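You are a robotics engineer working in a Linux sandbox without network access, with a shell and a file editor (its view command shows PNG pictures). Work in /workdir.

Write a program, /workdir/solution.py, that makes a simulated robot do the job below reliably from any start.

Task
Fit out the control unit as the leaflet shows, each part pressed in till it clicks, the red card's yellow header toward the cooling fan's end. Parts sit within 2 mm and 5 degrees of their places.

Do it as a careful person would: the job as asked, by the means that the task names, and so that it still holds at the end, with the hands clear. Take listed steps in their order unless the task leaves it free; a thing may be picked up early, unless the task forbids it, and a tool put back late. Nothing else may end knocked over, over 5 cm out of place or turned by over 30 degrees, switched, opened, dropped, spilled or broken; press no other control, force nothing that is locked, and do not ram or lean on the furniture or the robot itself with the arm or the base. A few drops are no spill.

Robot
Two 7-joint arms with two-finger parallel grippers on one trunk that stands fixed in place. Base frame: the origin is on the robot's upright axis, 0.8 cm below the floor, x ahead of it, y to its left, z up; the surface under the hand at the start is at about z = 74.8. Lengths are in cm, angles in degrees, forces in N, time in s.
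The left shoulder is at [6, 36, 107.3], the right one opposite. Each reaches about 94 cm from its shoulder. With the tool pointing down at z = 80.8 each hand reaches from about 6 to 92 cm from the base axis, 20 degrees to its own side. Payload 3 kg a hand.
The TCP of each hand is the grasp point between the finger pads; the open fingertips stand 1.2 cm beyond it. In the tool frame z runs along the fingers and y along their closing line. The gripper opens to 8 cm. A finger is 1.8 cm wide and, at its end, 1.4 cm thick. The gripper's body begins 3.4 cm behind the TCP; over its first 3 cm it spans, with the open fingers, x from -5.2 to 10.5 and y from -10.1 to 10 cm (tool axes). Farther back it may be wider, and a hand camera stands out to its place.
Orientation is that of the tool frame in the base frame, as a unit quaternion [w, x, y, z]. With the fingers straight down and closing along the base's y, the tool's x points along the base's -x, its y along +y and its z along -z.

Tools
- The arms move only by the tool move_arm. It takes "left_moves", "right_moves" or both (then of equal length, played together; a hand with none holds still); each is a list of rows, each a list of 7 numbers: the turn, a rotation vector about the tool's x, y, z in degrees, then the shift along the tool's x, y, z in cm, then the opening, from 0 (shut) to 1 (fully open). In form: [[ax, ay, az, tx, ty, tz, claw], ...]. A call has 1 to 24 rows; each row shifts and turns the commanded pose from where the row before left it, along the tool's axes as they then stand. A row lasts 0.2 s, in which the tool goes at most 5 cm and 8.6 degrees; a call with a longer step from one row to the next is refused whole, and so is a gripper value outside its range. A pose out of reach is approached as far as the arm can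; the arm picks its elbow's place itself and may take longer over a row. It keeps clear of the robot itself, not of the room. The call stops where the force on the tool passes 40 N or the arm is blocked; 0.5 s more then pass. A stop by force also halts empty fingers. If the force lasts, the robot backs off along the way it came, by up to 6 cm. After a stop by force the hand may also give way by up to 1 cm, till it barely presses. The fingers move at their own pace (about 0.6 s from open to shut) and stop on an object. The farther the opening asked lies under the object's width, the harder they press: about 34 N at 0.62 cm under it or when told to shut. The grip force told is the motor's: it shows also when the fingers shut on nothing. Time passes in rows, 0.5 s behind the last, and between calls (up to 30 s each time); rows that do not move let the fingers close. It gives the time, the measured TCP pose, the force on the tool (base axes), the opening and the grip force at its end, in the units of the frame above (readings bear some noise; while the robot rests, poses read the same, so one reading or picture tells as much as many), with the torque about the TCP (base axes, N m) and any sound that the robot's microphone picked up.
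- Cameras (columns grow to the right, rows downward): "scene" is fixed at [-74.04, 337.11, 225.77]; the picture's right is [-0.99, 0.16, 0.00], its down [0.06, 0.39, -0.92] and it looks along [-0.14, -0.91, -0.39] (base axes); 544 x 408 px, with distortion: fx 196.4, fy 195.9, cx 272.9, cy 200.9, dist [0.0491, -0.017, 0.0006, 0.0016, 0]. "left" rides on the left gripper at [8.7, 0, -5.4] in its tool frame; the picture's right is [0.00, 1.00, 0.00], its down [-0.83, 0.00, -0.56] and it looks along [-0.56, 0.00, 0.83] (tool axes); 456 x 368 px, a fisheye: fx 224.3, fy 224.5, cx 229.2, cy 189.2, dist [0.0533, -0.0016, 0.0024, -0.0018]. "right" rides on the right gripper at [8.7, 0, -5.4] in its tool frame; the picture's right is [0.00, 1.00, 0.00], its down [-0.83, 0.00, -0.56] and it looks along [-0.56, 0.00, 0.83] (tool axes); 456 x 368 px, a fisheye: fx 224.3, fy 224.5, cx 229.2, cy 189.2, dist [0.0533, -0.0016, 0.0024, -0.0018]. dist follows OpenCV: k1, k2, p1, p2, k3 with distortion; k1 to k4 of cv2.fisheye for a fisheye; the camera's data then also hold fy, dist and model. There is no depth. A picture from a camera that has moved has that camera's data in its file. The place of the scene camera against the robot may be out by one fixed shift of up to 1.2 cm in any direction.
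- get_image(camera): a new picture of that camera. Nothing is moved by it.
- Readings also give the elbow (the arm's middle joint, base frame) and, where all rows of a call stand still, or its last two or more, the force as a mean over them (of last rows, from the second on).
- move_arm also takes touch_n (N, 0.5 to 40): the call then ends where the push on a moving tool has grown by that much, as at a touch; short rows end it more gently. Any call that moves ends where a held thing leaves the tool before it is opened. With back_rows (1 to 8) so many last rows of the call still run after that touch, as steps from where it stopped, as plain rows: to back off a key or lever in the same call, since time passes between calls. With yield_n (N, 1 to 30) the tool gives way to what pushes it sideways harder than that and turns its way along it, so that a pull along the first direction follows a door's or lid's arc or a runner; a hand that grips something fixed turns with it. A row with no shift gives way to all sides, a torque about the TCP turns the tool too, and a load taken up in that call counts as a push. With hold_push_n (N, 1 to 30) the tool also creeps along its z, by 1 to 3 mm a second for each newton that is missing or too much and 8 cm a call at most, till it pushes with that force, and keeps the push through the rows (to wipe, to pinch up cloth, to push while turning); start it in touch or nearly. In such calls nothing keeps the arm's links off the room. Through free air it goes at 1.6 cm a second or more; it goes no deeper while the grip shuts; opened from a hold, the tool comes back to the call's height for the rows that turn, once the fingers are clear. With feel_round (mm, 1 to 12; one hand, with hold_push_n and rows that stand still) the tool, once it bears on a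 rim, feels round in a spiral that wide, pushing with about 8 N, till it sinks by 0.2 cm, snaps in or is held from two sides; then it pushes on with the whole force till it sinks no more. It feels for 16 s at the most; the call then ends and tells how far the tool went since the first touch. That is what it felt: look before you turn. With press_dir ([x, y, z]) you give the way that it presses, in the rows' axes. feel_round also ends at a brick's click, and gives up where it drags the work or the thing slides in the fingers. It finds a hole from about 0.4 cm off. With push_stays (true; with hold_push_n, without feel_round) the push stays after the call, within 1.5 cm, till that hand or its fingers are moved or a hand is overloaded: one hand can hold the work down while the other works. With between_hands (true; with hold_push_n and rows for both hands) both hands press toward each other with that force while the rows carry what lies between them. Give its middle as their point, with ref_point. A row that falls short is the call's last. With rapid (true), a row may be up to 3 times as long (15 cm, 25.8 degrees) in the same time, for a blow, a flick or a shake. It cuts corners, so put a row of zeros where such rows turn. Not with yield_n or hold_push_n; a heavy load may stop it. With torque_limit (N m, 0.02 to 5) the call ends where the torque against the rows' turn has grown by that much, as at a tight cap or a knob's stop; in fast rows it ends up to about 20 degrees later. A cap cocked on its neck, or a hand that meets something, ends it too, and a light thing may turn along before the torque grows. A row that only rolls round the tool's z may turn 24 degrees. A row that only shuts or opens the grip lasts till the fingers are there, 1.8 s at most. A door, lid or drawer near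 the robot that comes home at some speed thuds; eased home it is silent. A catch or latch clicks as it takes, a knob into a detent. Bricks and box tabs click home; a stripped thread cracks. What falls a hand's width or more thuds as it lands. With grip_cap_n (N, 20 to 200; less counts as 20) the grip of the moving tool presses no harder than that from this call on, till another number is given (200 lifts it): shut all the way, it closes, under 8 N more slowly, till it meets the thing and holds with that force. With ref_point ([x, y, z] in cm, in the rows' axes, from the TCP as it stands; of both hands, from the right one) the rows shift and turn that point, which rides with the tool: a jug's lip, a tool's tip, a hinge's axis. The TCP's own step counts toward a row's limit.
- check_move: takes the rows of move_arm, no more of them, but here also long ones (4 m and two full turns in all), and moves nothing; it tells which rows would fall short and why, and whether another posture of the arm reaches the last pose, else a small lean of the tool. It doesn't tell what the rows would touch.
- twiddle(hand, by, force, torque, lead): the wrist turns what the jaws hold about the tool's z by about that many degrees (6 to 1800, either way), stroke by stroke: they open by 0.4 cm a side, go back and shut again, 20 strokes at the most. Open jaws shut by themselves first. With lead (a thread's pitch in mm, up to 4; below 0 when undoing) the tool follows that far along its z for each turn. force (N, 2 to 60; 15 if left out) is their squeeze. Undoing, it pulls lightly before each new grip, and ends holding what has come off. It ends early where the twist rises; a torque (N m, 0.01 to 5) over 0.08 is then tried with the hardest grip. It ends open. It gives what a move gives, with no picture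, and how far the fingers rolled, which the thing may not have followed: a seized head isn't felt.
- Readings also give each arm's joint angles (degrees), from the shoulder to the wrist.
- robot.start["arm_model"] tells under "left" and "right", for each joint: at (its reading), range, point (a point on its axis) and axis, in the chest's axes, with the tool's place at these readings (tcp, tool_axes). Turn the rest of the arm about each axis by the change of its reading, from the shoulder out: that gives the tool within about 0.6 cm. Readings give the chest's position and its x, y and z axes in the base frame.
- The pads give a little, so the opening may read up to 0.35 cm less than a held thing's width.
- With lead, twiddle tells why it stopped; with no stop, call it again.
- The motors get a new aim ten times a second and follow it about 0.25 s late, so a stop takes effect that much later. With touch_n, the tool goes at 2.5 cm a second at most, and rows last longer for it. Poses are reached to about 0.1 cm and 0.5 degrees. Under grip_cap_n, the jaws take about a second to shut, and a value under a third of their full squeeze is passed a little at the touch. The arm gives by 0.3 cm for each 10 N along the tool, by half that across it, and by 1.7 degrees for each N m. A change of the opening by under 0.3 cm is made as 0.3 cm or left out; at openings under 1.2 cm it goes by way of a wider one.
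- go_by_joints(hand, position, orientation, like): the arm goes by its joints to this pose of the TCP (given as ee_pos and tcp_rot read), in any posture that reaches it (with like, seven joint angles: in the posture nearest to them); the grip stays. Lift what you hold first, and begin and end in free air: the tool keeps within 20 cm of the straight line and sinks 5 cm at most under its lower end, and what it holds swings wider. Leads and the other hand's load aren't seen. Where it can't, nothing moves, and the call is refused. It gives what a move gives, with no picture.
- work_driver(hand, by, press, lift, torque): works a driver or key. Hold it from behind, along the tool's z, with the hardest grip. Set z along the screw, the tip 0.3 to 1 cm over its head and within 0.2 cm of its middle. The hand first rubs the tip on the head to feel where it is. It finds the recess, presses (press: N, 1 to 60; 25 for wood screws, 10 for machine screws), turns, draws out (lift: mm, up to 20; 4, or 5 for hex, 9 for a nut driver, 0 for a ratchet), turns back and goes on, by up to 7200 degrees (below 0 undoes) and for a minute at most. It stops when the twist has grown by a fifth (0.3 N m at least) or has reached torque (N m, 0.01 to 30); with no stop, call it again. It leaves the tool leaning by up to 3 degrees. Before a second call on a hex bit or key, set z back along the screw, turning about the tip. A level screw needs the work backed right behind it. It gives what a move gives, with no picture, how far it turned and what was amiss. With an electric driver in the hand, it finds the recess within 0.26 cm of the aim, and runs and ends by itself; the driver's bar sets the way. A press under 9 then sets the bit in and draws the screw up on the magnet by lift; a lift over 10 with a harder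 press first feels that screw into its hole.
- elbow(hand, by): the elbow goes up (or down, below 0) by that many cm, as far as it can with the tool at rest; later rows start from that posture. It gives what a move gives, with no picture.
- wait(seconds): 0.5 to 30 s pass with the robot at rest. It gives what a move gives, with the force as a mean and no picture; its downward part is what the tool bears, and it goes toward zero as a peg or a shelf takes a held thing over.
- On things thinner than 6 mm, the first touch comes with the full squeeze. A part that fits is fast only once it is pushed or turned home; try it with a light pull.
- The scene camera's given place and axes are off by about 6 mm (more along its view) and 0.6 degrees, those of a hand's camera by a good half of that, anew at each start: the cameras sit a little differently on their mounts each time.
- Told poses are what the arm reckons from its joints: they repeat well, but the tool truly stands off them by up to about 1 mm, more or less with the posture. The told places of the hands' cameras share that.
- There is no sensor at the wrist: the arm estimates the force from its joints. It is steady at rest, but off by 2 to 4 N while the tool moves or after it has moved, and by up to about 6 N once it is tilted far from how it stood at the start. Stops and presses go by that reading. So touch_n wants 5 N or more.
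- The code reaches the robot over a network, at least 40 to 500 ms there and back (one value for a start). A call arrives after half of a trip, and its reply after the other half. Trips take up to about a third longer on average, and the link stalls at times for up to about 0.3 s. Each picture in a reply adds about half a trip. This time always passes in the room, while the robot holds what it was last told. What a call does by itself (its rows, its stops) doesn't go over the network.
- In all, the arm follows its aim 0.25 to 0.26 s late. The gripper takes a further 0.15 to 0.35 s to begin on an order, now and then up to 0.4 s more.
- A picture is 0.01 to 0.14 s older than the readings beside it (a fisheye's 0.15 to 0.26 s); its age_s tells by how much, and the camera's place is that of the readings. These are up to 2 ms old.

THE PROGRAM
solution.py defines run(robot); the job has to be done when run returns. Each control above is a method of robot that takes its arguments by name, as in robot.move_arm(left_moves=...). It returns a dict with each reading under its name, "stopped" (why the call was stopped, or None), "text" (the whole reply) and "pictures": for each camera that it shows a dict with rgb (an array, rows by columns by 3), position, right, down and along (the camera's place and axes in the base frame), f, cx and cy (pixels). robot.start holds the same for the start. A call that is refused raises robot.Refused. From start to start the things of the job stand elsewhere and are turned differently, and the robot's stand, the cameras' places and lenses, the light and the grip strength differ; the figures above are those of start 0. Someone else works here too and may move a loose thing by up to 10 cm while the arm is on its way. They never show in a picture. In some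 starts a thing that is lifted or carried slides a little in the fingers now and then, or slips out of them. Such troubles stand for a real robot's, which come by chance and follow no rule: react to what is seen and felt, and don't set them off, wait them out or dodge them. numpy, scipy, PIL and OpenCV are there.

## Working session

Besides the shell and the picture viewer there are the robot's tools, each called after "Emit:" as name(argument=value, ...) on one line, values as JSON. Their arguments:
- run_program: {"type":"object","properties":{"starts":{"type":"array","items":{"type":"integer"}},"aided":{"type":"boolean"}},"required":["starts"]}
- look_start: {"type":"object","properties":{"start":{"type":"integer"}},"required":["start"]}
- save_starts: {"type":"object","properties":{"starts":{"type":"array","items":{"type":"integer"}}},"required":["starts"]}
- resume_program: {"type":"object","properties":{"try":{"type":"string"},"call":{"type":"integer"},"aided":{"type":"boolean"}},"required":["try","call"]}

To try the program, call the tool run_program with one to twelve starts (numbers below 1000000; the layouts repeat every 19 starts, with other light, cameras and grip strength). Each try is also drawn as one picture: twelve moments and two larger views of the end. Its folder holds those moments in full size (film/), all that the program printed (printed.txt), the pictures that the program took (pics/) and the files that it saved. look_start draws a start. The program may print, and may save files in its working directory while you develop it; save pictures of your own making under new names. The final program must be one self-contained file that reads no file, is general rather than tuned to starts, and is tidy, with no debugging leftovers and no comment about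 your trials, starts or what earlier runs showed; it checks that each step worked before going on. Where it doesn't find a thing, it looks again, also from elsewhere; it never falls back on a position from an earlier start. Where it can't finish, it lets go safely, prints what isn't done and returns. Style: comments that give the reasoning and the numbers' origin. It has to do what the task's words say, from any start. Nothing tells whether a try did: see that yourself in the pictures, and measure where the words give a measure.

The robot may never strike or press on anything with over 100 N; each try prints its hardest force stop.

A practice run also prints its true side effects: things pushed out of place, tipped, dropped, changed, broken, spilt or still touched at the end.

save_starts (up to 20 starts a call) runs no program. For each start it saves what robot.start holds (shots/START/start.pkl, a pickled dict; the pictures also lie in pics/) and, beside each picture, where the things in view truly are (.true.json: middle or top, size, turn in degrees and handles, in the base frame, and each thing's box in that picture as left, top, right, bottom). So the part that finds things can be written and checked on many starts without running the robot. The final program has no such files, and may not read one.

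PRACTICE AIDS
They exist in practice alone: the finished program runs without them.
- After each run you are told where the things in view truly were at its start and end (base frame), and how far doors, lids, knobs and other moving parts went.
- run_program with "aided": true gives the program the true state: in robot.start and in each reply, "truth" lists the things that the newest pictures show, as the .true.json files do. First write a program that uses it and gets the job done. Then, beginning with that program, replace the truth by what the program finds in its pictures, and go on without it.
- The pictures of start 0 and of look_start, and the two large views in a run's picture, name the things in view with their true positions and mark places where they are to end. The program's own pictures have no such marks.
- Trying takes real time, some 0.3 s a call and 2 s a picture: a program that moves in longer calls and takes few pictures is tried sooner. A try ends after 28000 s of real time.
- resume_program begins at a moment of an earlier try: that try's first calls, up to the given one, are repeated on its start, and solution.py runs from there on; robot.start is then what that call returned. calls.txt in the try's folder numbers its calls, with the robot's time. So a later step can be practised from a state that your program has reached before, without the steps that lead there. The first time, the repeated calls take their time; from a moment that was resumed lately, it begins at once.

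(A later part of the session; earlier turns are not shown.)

View /workdir/view/m0.png

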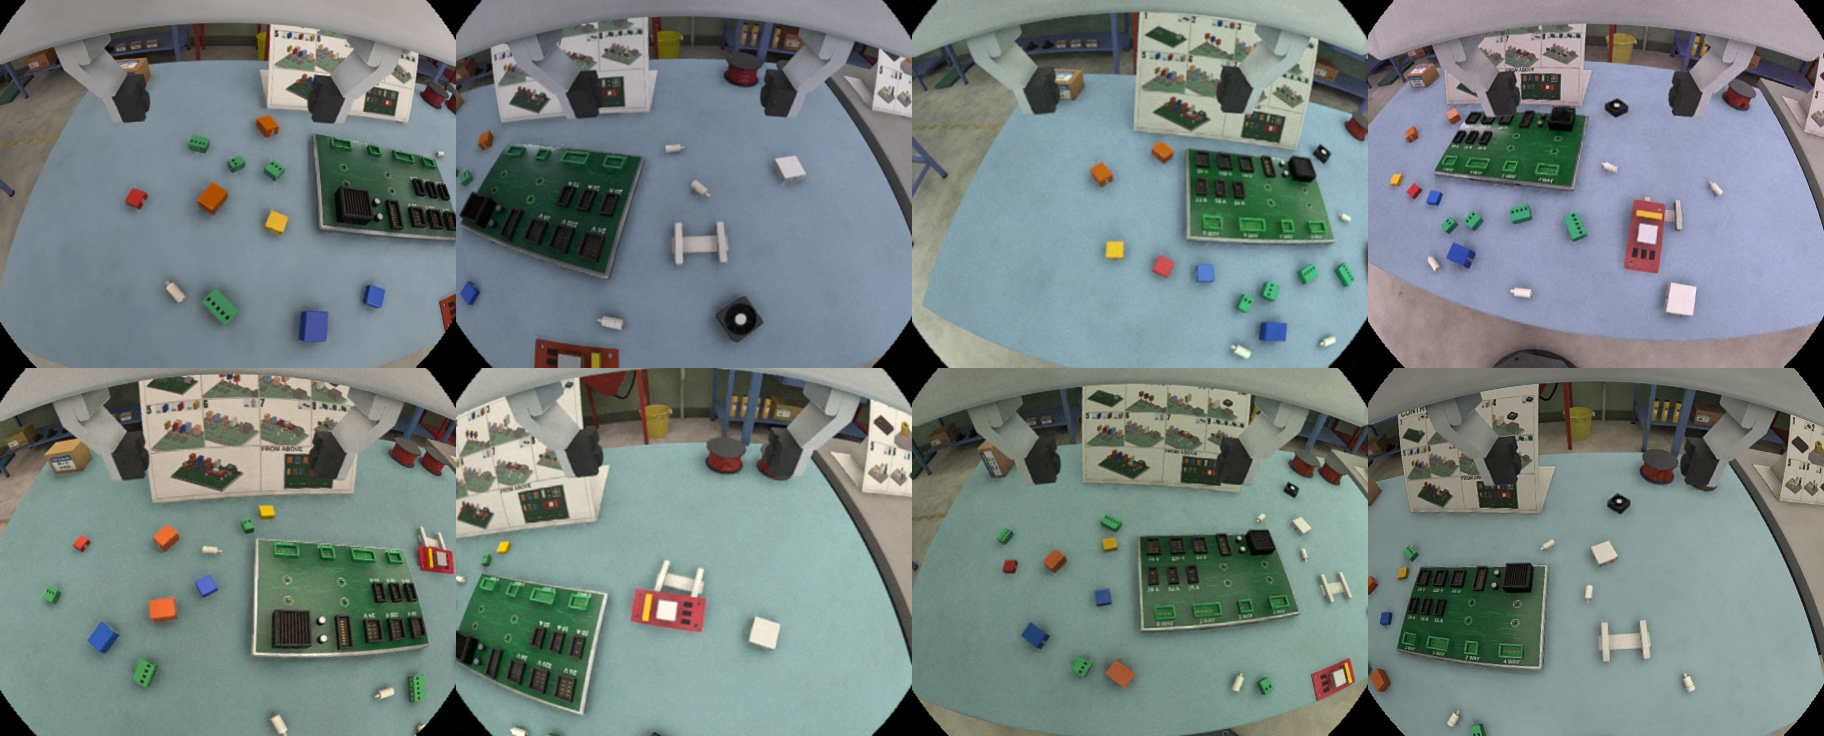

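View /workdir/view/m4.png

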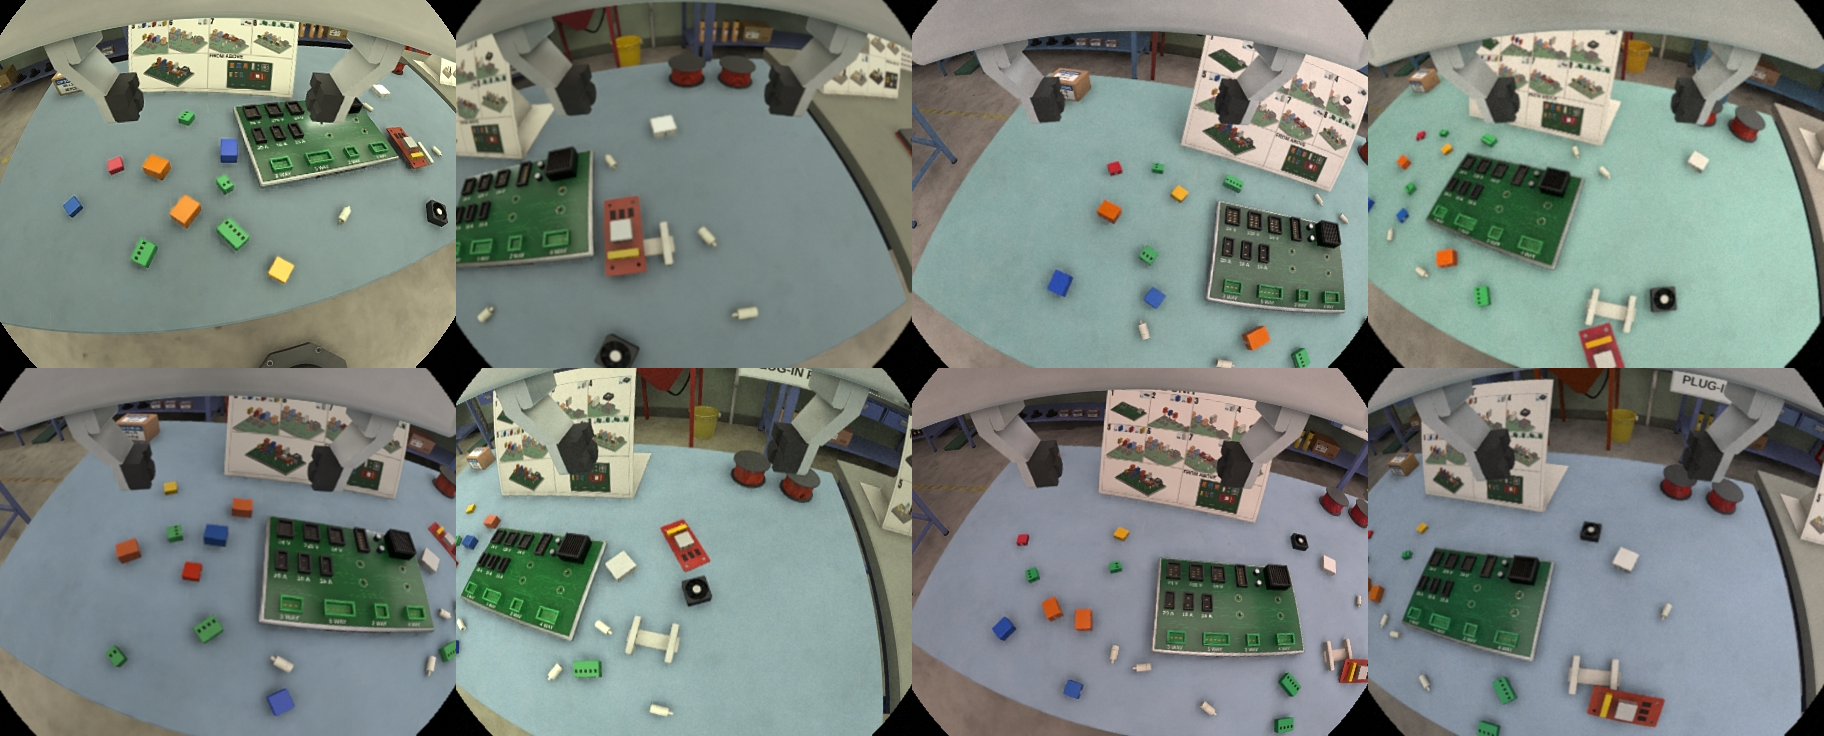

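View /workdir/view/m8.png

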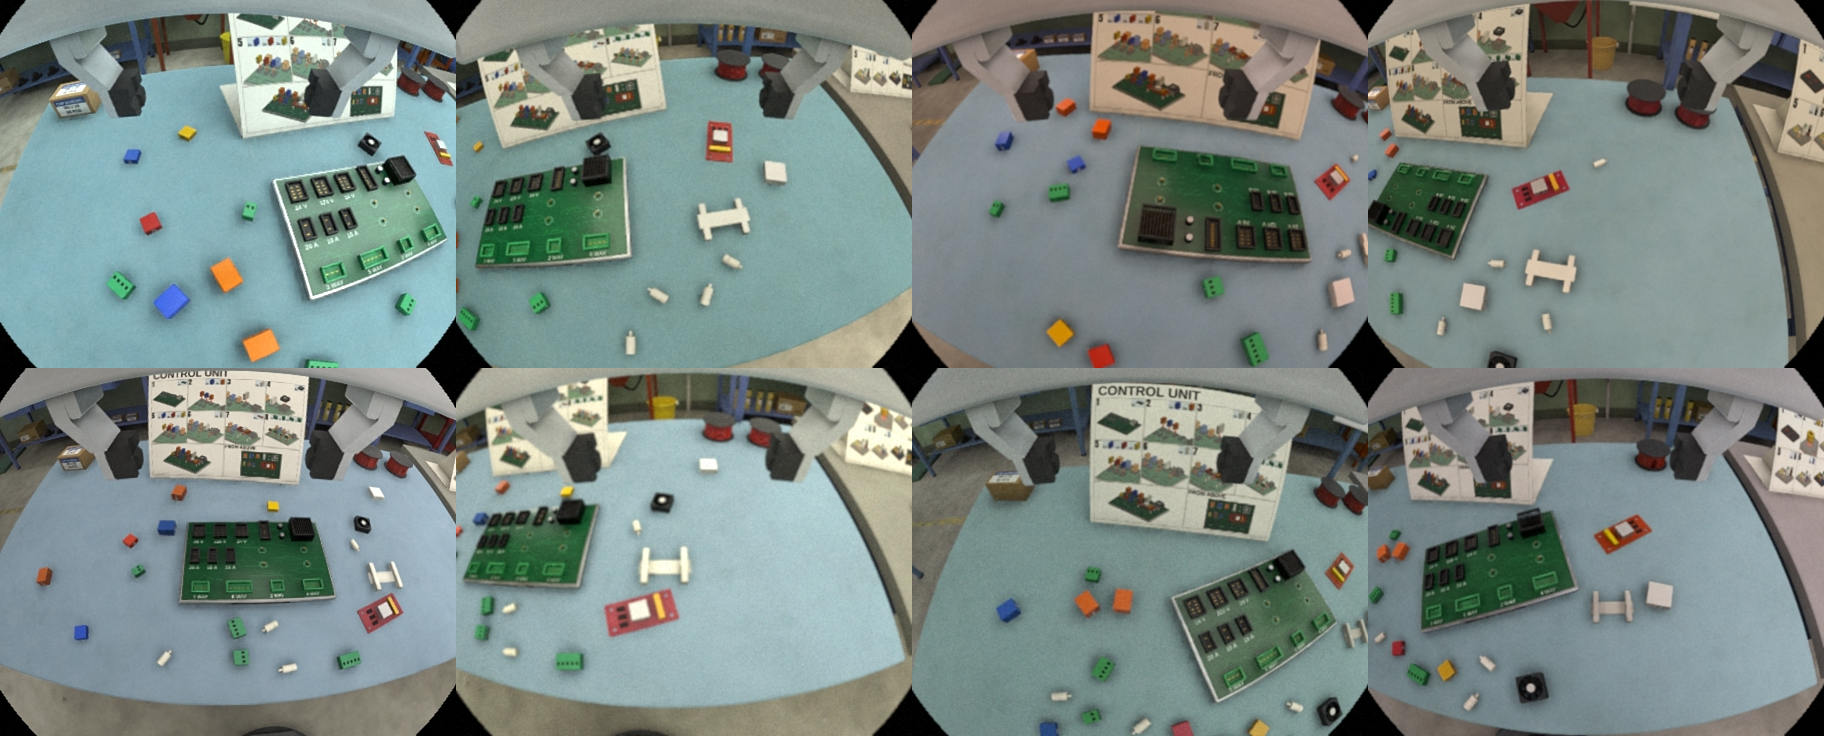

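View /workdir/view/m12.png

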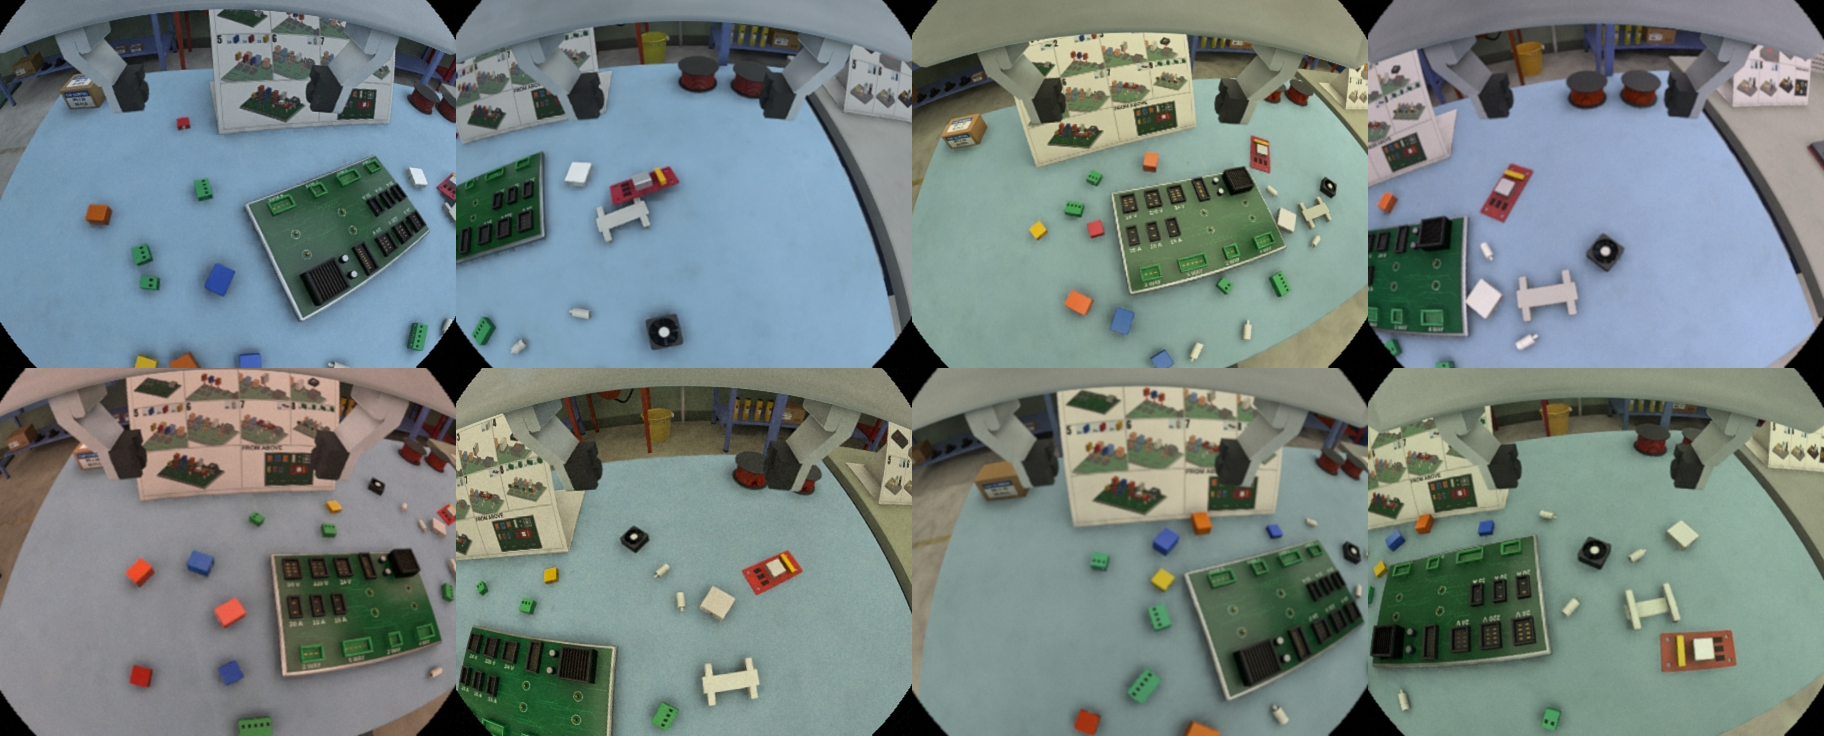

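View /workdir/view/m16.png

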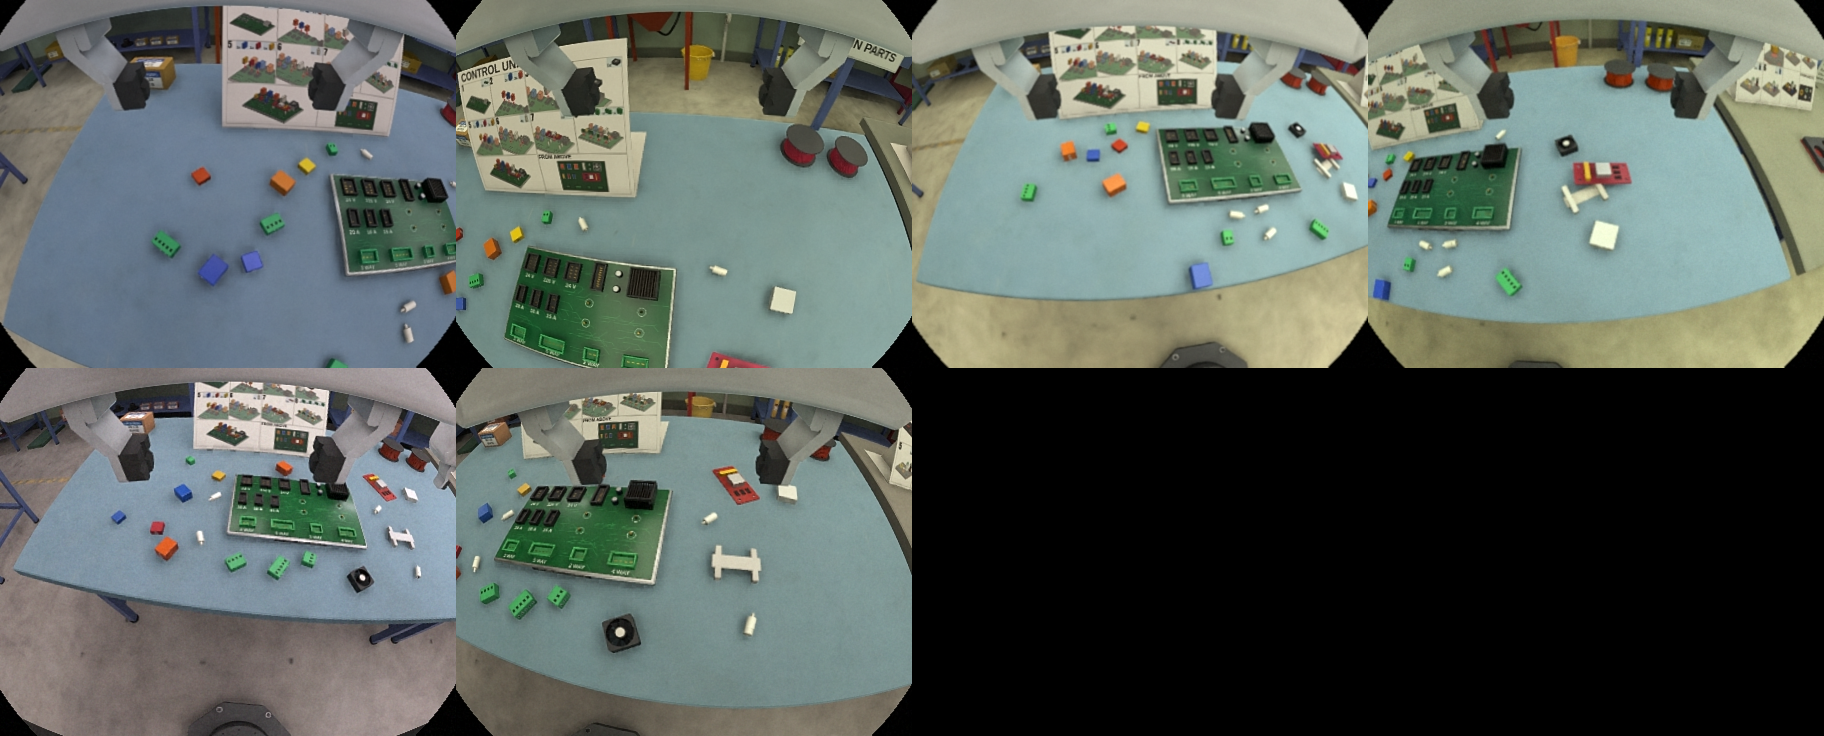

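```bash
cd /workdir; cat > dev/base.py <<'E'
import numpy as np, cv2, pickle, os, sys, time
from scipy.spatial.transform import Rotation as Rot
A=np.array
def unit(v):
    v=A(v,float); return v/np.linalg.norm(v)
def qR(q): return Rot.from_quat([q[1],q[2],q[3],q[0]]).as_matrix()
def Rq(R):
    x,y,z,w=Rot.from_matrix(R).as_quat(); return [w,x,y,z]
def rv(v): return Rot.from_rotvec(np.radians(v)).as_matrix()
DOWN=np.diag([-1.,1,-1])
def Rz(a): return rv([0,0,a])
class Cam:
    def __init__(s,p):
        s.rgb=p['rgb']; s.p=A(p['position'],float)
        R=A([p['right'],p['down'],p['along']],float).T
        u,_,vt=np.linalg.svd(R); s.R=u@vt
        s.f=A([p['f'],p.get('fy',p['f'])]); s.c=A([p['cx'],p['cy']]); s.k=A(p['dist'],float)
    def project(s,P):
        q=(A(P,float)-s.p)@s.R
        r=np.hypot(q[...,0],q[...,1])+1e-12; t=np.arctan2(r,q[...,2]); t2=t*t; k=s.k
        d=t*(1+t2*(k[0]+t2*(k[1]+t2*(k[2]+t2*k[3]))))
        return q[...,:2]*(d/r)[...,None]*s.f+s.c
    def ray(s,uv):
        m=(A(uv,float)-s.c)/s.f; d=np.linalg.norm(m,axis=-1)+1e-12; t=d.copy(); k=s.k
        for _ in range(8):
            t2=t*t; t=d/(1+t2*(k[0]+t2*(k[1]+t2*(k[2]+t2*k[3]))))
        return np.concatenate([m*(np.sin(t)/d)[...,None],np.cos(t)[...,None]],-1)@s.R.T
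    def onz(s,uv,z):
        r=s.ray(uv); return s.p+r*((z-s.p[2])/r[...,2])[...,None]
    def plane(s,o,ex,ey,w,h,res):
        g=np.stack(np.meshgrid((np.arange(int(w/res))+.5)*res-w/2,(np.arange(int(h/res))+.5)*res-h/2),-1)
        P=A(o)+g[...,:1]*A(ex)+g[...,1:]*A(ey)
        uv=s.project(P).astype(np.float32)
        return cv2.remap(s.rgb,uv[...,0],uv[...,1],cv2.INTER_CUBIC)
E
cat > dev/t.py <<'E'
import sys; sys.path.insert(0,'dev')
from base import *
d=pickle.load(open('shots/0/start.pkl','rb'))
c=Cam(d['pictures']['left'])
for uv in [(455-267,367-105),(455-412,367-122),(455-270,367-10)]:
    print(c.onz(uv,74.8))
ims=[]
for s in (0,1,2,12):
  d=pickle.load(open(f'shots/{s}/start.pkl','rb'))
  z={0:74.8,1:73.3,2:73.9,12:74.2}[s]
  ims.append(np.hstack([Cam(d['pictures'][h]).plane([65,5,z],[0,-1,0],[-1,0,0],170,110,0.2) for h in('left','right')]))
cv2.imwrite('view/a.png',np.vstack(ims[:3])[...,::-1])
E
python3 dev/t.py
```

```text
[86.10126582 31.86277853 74.8       ]
[84.72399161 -9.79627303 74.8       ]
[171.96713908  18.17557505  74.8       ]
```

View /workdir/view/a.png

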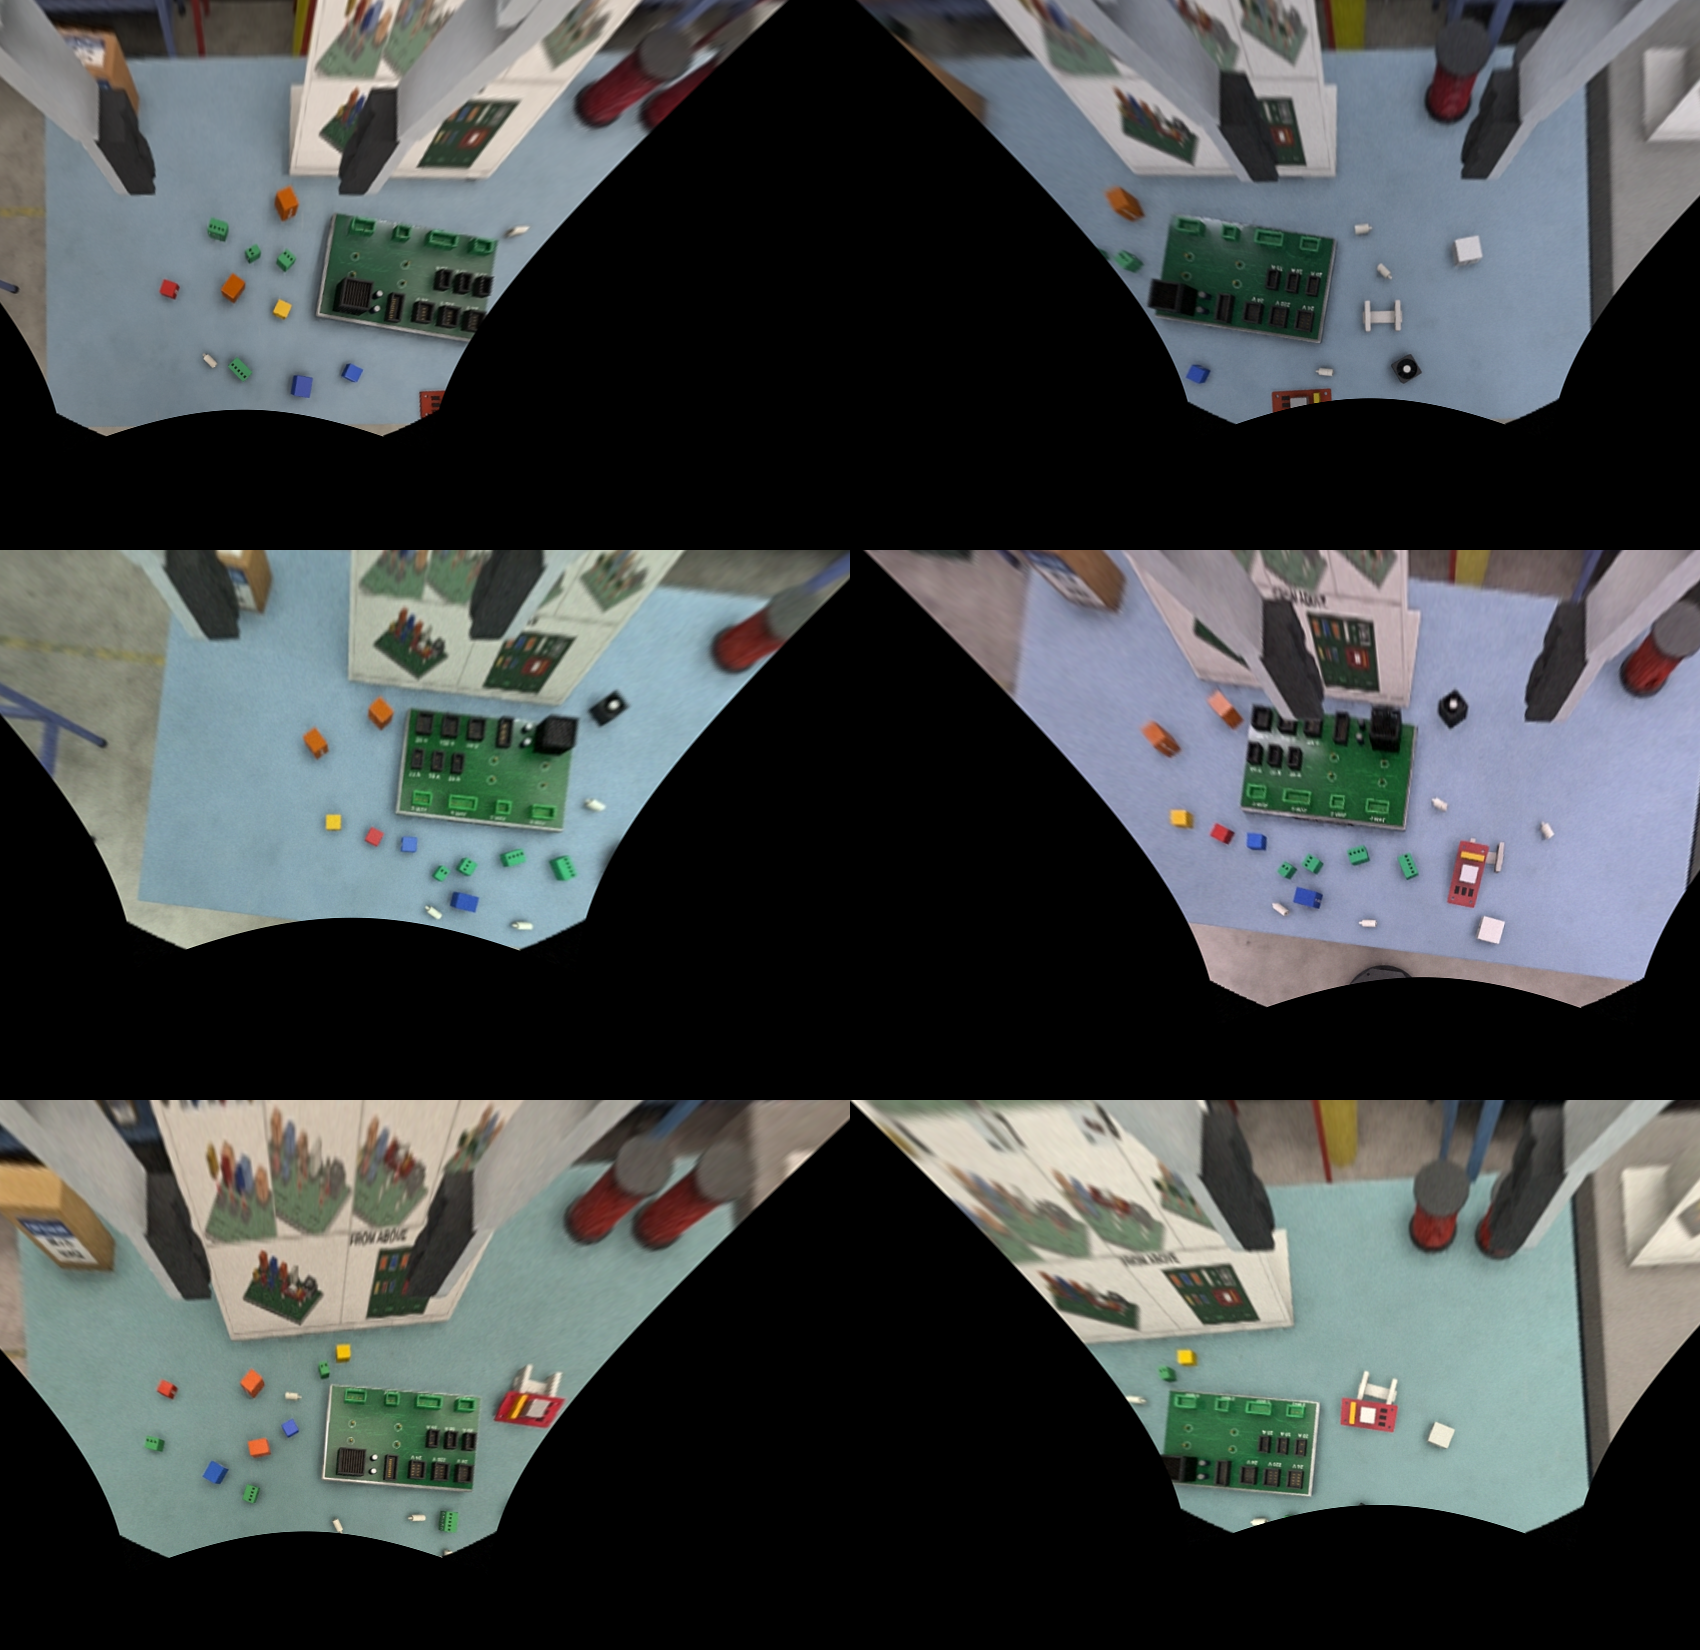

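```bash
cd /workdir; cat > dev/mot.py <<'E'
class Bot:
    def __init__(s,robot):
        s.r=robot; s.last=robot.start; s.claw={'left':1.,'right':1.}; s.n=0
    def pose(s,h): return A(s.last[h+'_ee_pos'],float),qR(s.last[h+'_tcp_rot'])
    def rows(s,h,p,R,claw=None,v=4.8,w=8.3):
        p0,R0=s.pose(h); a=Rot.from_matrix(R0.T@R).as_rotvec(degrees=True)
        n=int(max(1,np.ceil(np.linalg.norm(p-p0)/v),np.ceil(np.linalg.norm(a)/w)))
        out=[]
        for i in range(n):
            out.append([*(a/n),*((R0@rv(a*i/n)).T@(p-p0)/n),s.claw[h] if claw is None else claw])
        return [[float(x) for x in r] for r in out]
    def go(s,h,p,R,claw=None,v=4.8,w=8.3,**kw):
        rows=s.rows(h,A(p,float),R,claw,v,w)
        if claw is not None: s.claw[h]=claw
        for i in range(0,len(rows),24):
            t=time.time()
            s.last=s.r.move_arm(**{h+'_moves':rows[i:i+24]},**kw)
            if s.last['stopped']: print('STOP',s.last['stopped']); break
        q,Q=s.pose(h)
        print(h,'go',np.round(p,2),'err',np.round(q-p,2),np.round(Rot.from_matrix(R.T@Q).as_rotvec(degrees=True),2),'dt %.1f'%(time.time()-t),list(s.last.get('pictures',{})))
    def pic(s,h,name=None):
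        t=time.time()
        r=s.r.get_image(camera=h); p=r['pictures'][h]
        if name: pickle.dump((p,{k:v for k,v in s.last.items() if k!='pictures'}),open(name+'.pkl','wb'))
        print('pic',name,'dt %.1f'%(time.time()-t))
        return Cam(p)
CAMP=A([8.7,0,-5.4]); CAMT=np.degrees(np.arctan2(.5627,.8266))
def campose(eye,tilt,yaw=0):
    R=Rz(yaw)@rv([0,-(tilt-CAMT),0])@DOWN
    return A(eye)-R@CAMP,R
E
cat > dev/e1.py <<'E'
def run(robot):
    b=Bot(robot); print(os.getcwd(),os.listdir('.'),os.path.exists('/workdir/dev'))
    b.go('right',[50,-40,100],DOWN)
    print(b.last['text']); print({k:v for k,v in b.last.items() if k not in('text','pictures')})
    b.go('left',*campose([58,11,104],60)); b.pic('left','l0')
    for i,(y,z) in enumerate([(21,108),(1,108),(1,98),(21,98)]):
        b.go('left',*campose([74+(z-98)*.3,y,z],70)); b.pic('left','l%d'%(i+1))
    for i,(y,z) in enumerate([(21,91),(1,91)]):
        b.go('left',*campose([74,y,z],55)); b.pic('left','l%d'%(i+5))
    b.go('left',*campose([60,10,100],10)); b.pic('left','b0')
    for i,(x,y) in enumerate([(57,18),(57,2),(65,2),(65,18)]):
        b.go('left',*campose([x,y,92],15)); b.pic('left','b%d'%(i+1))
    for i,(x,y) in enumerate([(55,36),(66,37),(41,44),(39,27),(40,-2)]):
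        b.go('left',*campose([x,y,89],20)); b.pic('left','p%d'%(i+1))
    b.go('left',[50,40,100],DOWN)
    for i,(x,y) in enumerate([(33,0),(42,-20),(52,-16),(64,-32),(64,-15)]):
        b.go('right',*campose([x,y,89],20)); b.pic('right','q%d'%(i+1))
E
cat dev/base.py dev/mot.py dev/e1.py > solution.py
```

```text
(no output)
```

Emit:
run_program(starts=[0], aided=true)

```text
start 0: the program ran to its end; ended at 55 s after 46 calls; force stops 0; side effects: none; picture: runs/003_start0/film.png
truly, at the start (base frame, cm): control chassis middle [64.1, 9.9, 77.0], turned 80.0 degrees; plug-in relay middle [62.1, 43.4, 75.9], turned 145.0 degrees; plug-in relay middle [43.1, 30.1, 75.9], turned -9.0 degrees; plug-in relay middle [78.7, 33.2, 75.9], turned 25.0 degrees; cartridge fuse middle [58.2, 33.8, 75.4], turned -115.0 degrees; cartridge fuse middle [62.2, 56.1, 75.4], turned 70.0 degrees; cartridge fuse middle [45.7, 19.9, 75.4], turned 153.0 degrees; three-way terminal block middle [67.8, 33.1, 75.6], turned 45.0 degrees; five-way terminal block middle [46.3, 42.1, 75.6], turned -135.0 degrees; two-way terminal block middle [69.1, 39.6, 75.6], turned -149.0 degrees; four-way terminal block middle [73.9, 46.5, 75.6], turned -107.0 degrees; encoder module middle [69.0, -32.9, 75.6], turned 10.0 degrees; cooling fan middle [46.2, -20.8, 75.6], turned 120.0 degrees; board pillar middle [48.2, 48.2, 75.4], turned 45.0 degrees; board pillar middle [65.2, -16.9, 75.4], turned -136.0 degrees; board pillar middle [73.8, -12.8, 75.4], turned -83.0 degrees
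truly, at the end (base frame, cm): control chassis middle [64.1, 9.9, 77.0], turned 80.0 degrees; plug-in relay middle [62.1, 43.4, 75.9], turned 145.0 degrees; plug-in relay middle [43.1, 30.1, 75.9], turned -9.0 degrees; cartridge fuse middle [58.2, 33.8, 75.4], turned -115.0 degrees; cartridge fuse middle [45.7, 19.9, 75.4], turned 153.0 degrees; encoder module middle [69.0, -32.9, 75.6], turned 10.0 degrees; cooling fan middle [46.2, -20.8, 75.6], turned 120.0 degrees; board pillar middle [65.2, -16.9, 75.4], turned -136.0 degrees; board pillar middle [73.8, -12.8, 75.4], turned -83.0 degrees; board pillar middle [45.8, -4.8, 75.4], turned 84.0 degrees; logic card middle [39.4, -0.1, 75.6], turned -88.0 degrees; card rest middle [56.6, -16.3, 75.5], turned -89.0 degrees; leaflet middle [94.1, 12.3, 87.3], turned -91.0 degrees
ilt': 90, 'foot_top_z': [74.8, 76.1]}, {'name': 'board pillar', 'centre': [65.2, -16.9, 75.4], 'size': [1.3, 1.3, 3.3], 'yaw': -136.0, 'tilt': 90, 'foot_top_z': [74.8, 76.1]}, {'name': 'board pillar', 'centre': [73.8, -12.8, 75.4], 'size': [1.3, 1.3, 3.3], 'yaw': -83.0, 'tilt': 90, 'foot_top_z': [74.8, 76.1]}]}
left go [ 68.18  11.   102.92] err [-0.01 -0.06  0.06] [-0.05  0.1  -0.22] dt 1.3 []
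pic l0 dt 1.3
left go [ 87.22  21.   108.7 ] err [-0.06 -0.03  0.05] [0.04 0.23 0.11] dt 0.9 []
pic l1 dt 1.1
left go [ 87.22   1.   108.7 ] err [0.06 0.17 0.03] [-0.04 -0.35 -0.11] dt 0.9 []
pic l2 dt 0.7
left go [84.22  1.   98.7 ] err [ 0.02 -0.06 -0.02] [ 0.   -0.14  0.  ] dt 0.8 []
pic l3 dt 0.8
left go [84.22 21.   98.7 ] err [ 0.03 -0.13 -0.01] [ 0.11  0.01 -0.04] dt 1.1 []
pic l4 dt 1.0
left go [84.05 21.   89.03] err [-0.05  0.16 -0.06] [0.   0.14 0.  ] dt 1.0 []
pic l5 dt 0.8
left go [84.05  1.   89.03] err [-0.11 -0.06  0.09] [-0.09 -0.09  0.13] dt 1.1 []
pic l6 dt 0.8
left go [65.72 10.   91.5 ] err [0.02 0.07 0.04] [-0.27 -0.12  0.18] dt 1.2 []
pic b0 dt 1.0
left go [63.43 18.   84.03] err [-0.01 -0.07 -0.1 ] [ 0.51  0.21 -0.26] dt 0.8 []
pic b1 dt 0.7
left go [63.43  2.   84.03] err [ 0.02  0.09 -0.03] [-0.36 -0.02  0.06] dt 1.0 []
pic b2 dt 0.7
left go [71.43  2.   84.03] err [-0.12 -0.08 -0.01] [ 0.09 -0.02  0.13] dt 0.9 []
pic b3 dt 0.9
left go [71.43 18.   84.03] err [ 0.03 -0.01  0.06] [ 0.19 -0.02  0.26] dt 0.8 []
pic b4 dt 0.7
left go [62.1  36.   81.63] err [-0.09  0.05  0.08] [-0.33  0.12 -0.16] dt 1.1 []
pic p1 dt 0.8
left go [73.1  37.   81.63] err [ 0.01 -0.04  0.03] [0.23 0.01 0.03] dt 0.9 []
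pic p2 dt 1.0
left go [48.1  44.   81.63] err [-0.11 -0.06 -0.05] [-0.33 -0.35 -0.16] dt 1.1 []
pic p3 dt 0.8
left go [46.1  27.   81.63] err [0.15 0.15 0.02] [ 0.01  0.01 -0.11] dt 1.3 []
pic p4 dt 0.8
left go [47.1  -2.   81.63] err [-0.08 -0.04  0.05] [ 0.13  0.23 -0.1 ] dt 1.7 []
pic p5 dt 0.8
left go [ 50  40 100] err [ 0.2  -0.11  0.03] [0.   0.23 0.34] dt 2.1 []
right go [40.1   0.   81.63] err [ 0.07 -0.12 -0.03] [0.1  0.01 0.13] dt 2.5 []
pic q1 dt 0.7
right go [ 49.1  -20.    81.63] err [-0.04  0.25 -0.08] [-0.1   0.01 -0.13] dt 1.6 []
pic q2 dt 1.0
right go [ 59.1  -16.    81.63] err [-0.03 -0.14  0.09] [-0.1   0.01 -0.13] dt 1.3 []
pic q3 dt 0.8
right go [ 71.1  -32.    81.63] err [-0.01 -0.03  0.1 ] [-0.21  0.12 -0.14] dt 1.1 []
pic q4 dt 0.8
right go [ 71.1  -15.    81.63] err [ 0.09  0.04 -0.2 ] [0.43 0.01 0.28] dt 1.0 []
pic q5 dt 1.2
```

```bash
cd /workdir; ls runs/003_start0 runs/003_start0/*/ | head -120 | tr '\n' ' '; head -c 2500 runs/003_start0/printed.txt; head -5 runs/003_start0/calls.txt | cut -c1-300
cat > dev/show.py <<'E'
import sys; sys.path.insert(0,'/workdir/dev')
from base import *
d=sys.argv[1]; sc=float(sys.argv[2]); nc=int(sys.argv[3]); ims=[]
for n in sys.argv[4:]:
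    im=pickle.load(open(f'{d}/{n}.pkl','rb'))[0]['rgb'][::-1,::-1,::-1]
    ims.append(cv2.resize(im,None,fx=sc,fy=sc,interpolation=cv2.INTER_CUBIC))
while len(ims)%nc: ims.append(ims[0]*0)
cv2.imwrite('/workdir/view/a.png',np.vstack([np.hstack(ims[i:i+nc]) for i in range(0,len(ims),nc)]))
E
D=$(dirname $(find runs/003_start0 -name l0.pkl)); python3 dev/show.py $D 2 2 l1 l2 l4 l3
```

```text
runs/003_start0: b0.pkl b1.pkl b2.pkl b3.pkl b4.pkl calls.txt film film.png l0.pkl l1.pkl l2.pkl l3.pkl l4.pkl l5.pkl l6.pkl p1.pkl p2.pkl p3.pkl p4.pkl p5.pkl pics printed.txt q1.pkl q2.pkl q3.pkl q4.pkl q5.pkl solution.py  runs/003_start0/film/: 00_0s.png 01_6s.png 02_12s.png 03_19s.png 04_24s.png 05_30s.png 06_30s.png 07_35s.png 08_41s.png 09_48s.png 10_54s.png 11_55s.png  runs/003_start0/pics/: 000_left.json 000_left.png 000_right.json 000_right.png 000_scene.json 000_scene.png 003_left.json 003_left.png 006_left.json 006_left.png 008_left.json 008_left.png 010_left.json 010_left.png 013_left.json 013_left.png 015_left.json 015_left.png 017_left.json 017_left.png 020_left.json 020_left.png 022_left.json 022_left.png 024_left.json 024_left.png 027_left.json 027_left.png 029_left.json 029_left.png 031_left.json 031_left.png 034_left.json 034_left.png 036_left.json 036_left.png 038_left.json 038_left.png 041_left.json 041_left.png 045_right.json 045_right.png 048_right.json 048_right.png 050_right.json 050_right.png 052_right.json 052_right.png 055_right.json 055_right.png /workdir/runs/003_start0 ['.link', 'solution.py', 'printed.txt', 'pics'] True
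right go [ 50 -40 100] err [-0.11 -0.11 -0.03] [-0.23 -0.11  0.  ] dt 1.2 []
time: 1.9
left_ee_pos: [53.65, 41.17, 100.6]
left_tcp_rot: [-0.001, 0.0, 1.0, 0.0]
left_ft_force: [0.2, -0.2, -0.2]
left_torque: [-0.01, -0.09, -0.03]
left_opening: 7.99
left_grasp_force: 0.1
left_joint angles: [-6.5, -6.8, 0.3, 136.8, 0.1, 50.2, -6.2]
left_elbow: [10.39, 36.5, 139.7]
right_ee_pos: [49.89, -40.11, 99.97]
right_tcp_rot: [0.001, 0.0, 1.0, 0.002]
right_ft_force: [1.8, 0.7, -1.4]
right_torque: [-0.09, 0.24, -0.04]
right_opening: 7.99
right_grasp_force: 0.1
right_joint angles: [5.0, -13.0, -10.4, 144.3, -2.8, 48.5, -3.3]
right_elbow: [6.89, -37.39, 139.89]
right joints allow a turn about the tool's z of: [120.0, -250.0]
chest position: [-0.0, -0.01, 107.3]
chest axes: [[1.0, -0.0001, 0.0], [0.0001, 1.0, -0.0001], [0.0, 0.0001, 1.0]]
{'stopped': None, 'time': 1.9, 'left_ee_pos': [53.65, 41.17, 100.6], 'left_tcp_rot': [-0.001, 0.0, 1.0, 0.0], 'left_ft_force': [0.2, -0.2, -0.2], 'left_torque': [-0.01, -0.09, -0.03], 'left_opening': 7.99, 'left_grasp_force': 0.1, 'left_joint angles': [-6.5, -6.8, 0.3, 136.8, 0.1, 50.2, -6.2], 'left_elbow': [10.39, 36.5, 139.7], 'right_ee_pos': [49.89, -40.11, 99.97], 'right_tcp_rot': [0.001, 0.0, 1.0, 0.002], 'right_ft_force': [1.8, 0.7, -1.4], 'right_torque': [-0.09, 0.24, -0.04], 'right_opening': 7.99, 'right_grasp_force': 0.1, 'right_joint angles': [5.0, -13.0, -10.4, 144.3, -2.8, 48.5, -3.3], 'right_elbow': [6.89, -37.39, 139.89], "right joints allow a turn about the tool's z of": [120.0, -250.0], 'chest position': [-0.0, -0.01, 107.3], 'chest axes': [[1.0, -0.0001, 0.0], [0.0001, 1.0, -0.0001], [0.0, 0.0001, 1.0]], 'truth': [{'name': 'control chassis', 'centre': [64.1, 9.9, 77.0], 'size': [32.2, 20.4, 4.4], 'yaw': 80.0, 'tilt': 0, 'foot_top_z': [74.8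, 79.2]}, {'name': 'plug-in relay', 'centre': [62.1, 43.4, 75.9], 'size': [2.3, 3.0, 3.9], 'yaw': 145.0, 'tilt': 90, 'foot_top_z': [74.8, 77.0]}, {'name': 'plug-in relay', 'centre': [43.1, 30.1, 75.9], 'size': [2.3, 3.0, 3.9], 'yaw': -9.0, 'tilt': 90, 'foot_top_z': [74.8, 77.0]}, {'name': 'plug-in relay', 'centre': [78.7, 33.2, 75.9], 'size': [2.3, 3.0, 3.9], 'yaw': 25.0, 'tilt': 90, 'foot_top_z': [74.8, 77.0]}, {'name': 'cartridge fuse', 'centre': [58.2, 33.8, 75.4], 'size': [1.3, 2.8, 2.8], 'yaw': -115.0, 'tilt': 90, 'foot_top_z': [74.8, 76.1]}, {'name': 'cartridge fuse', 'centre': [62.2, 56.1, 75.4], 'size': [1 1.9 s move_arm
2 4.0 s move_arm
3 4.3 s get_image
4 6.2 s move_arm
5 6.4 s get_image
```

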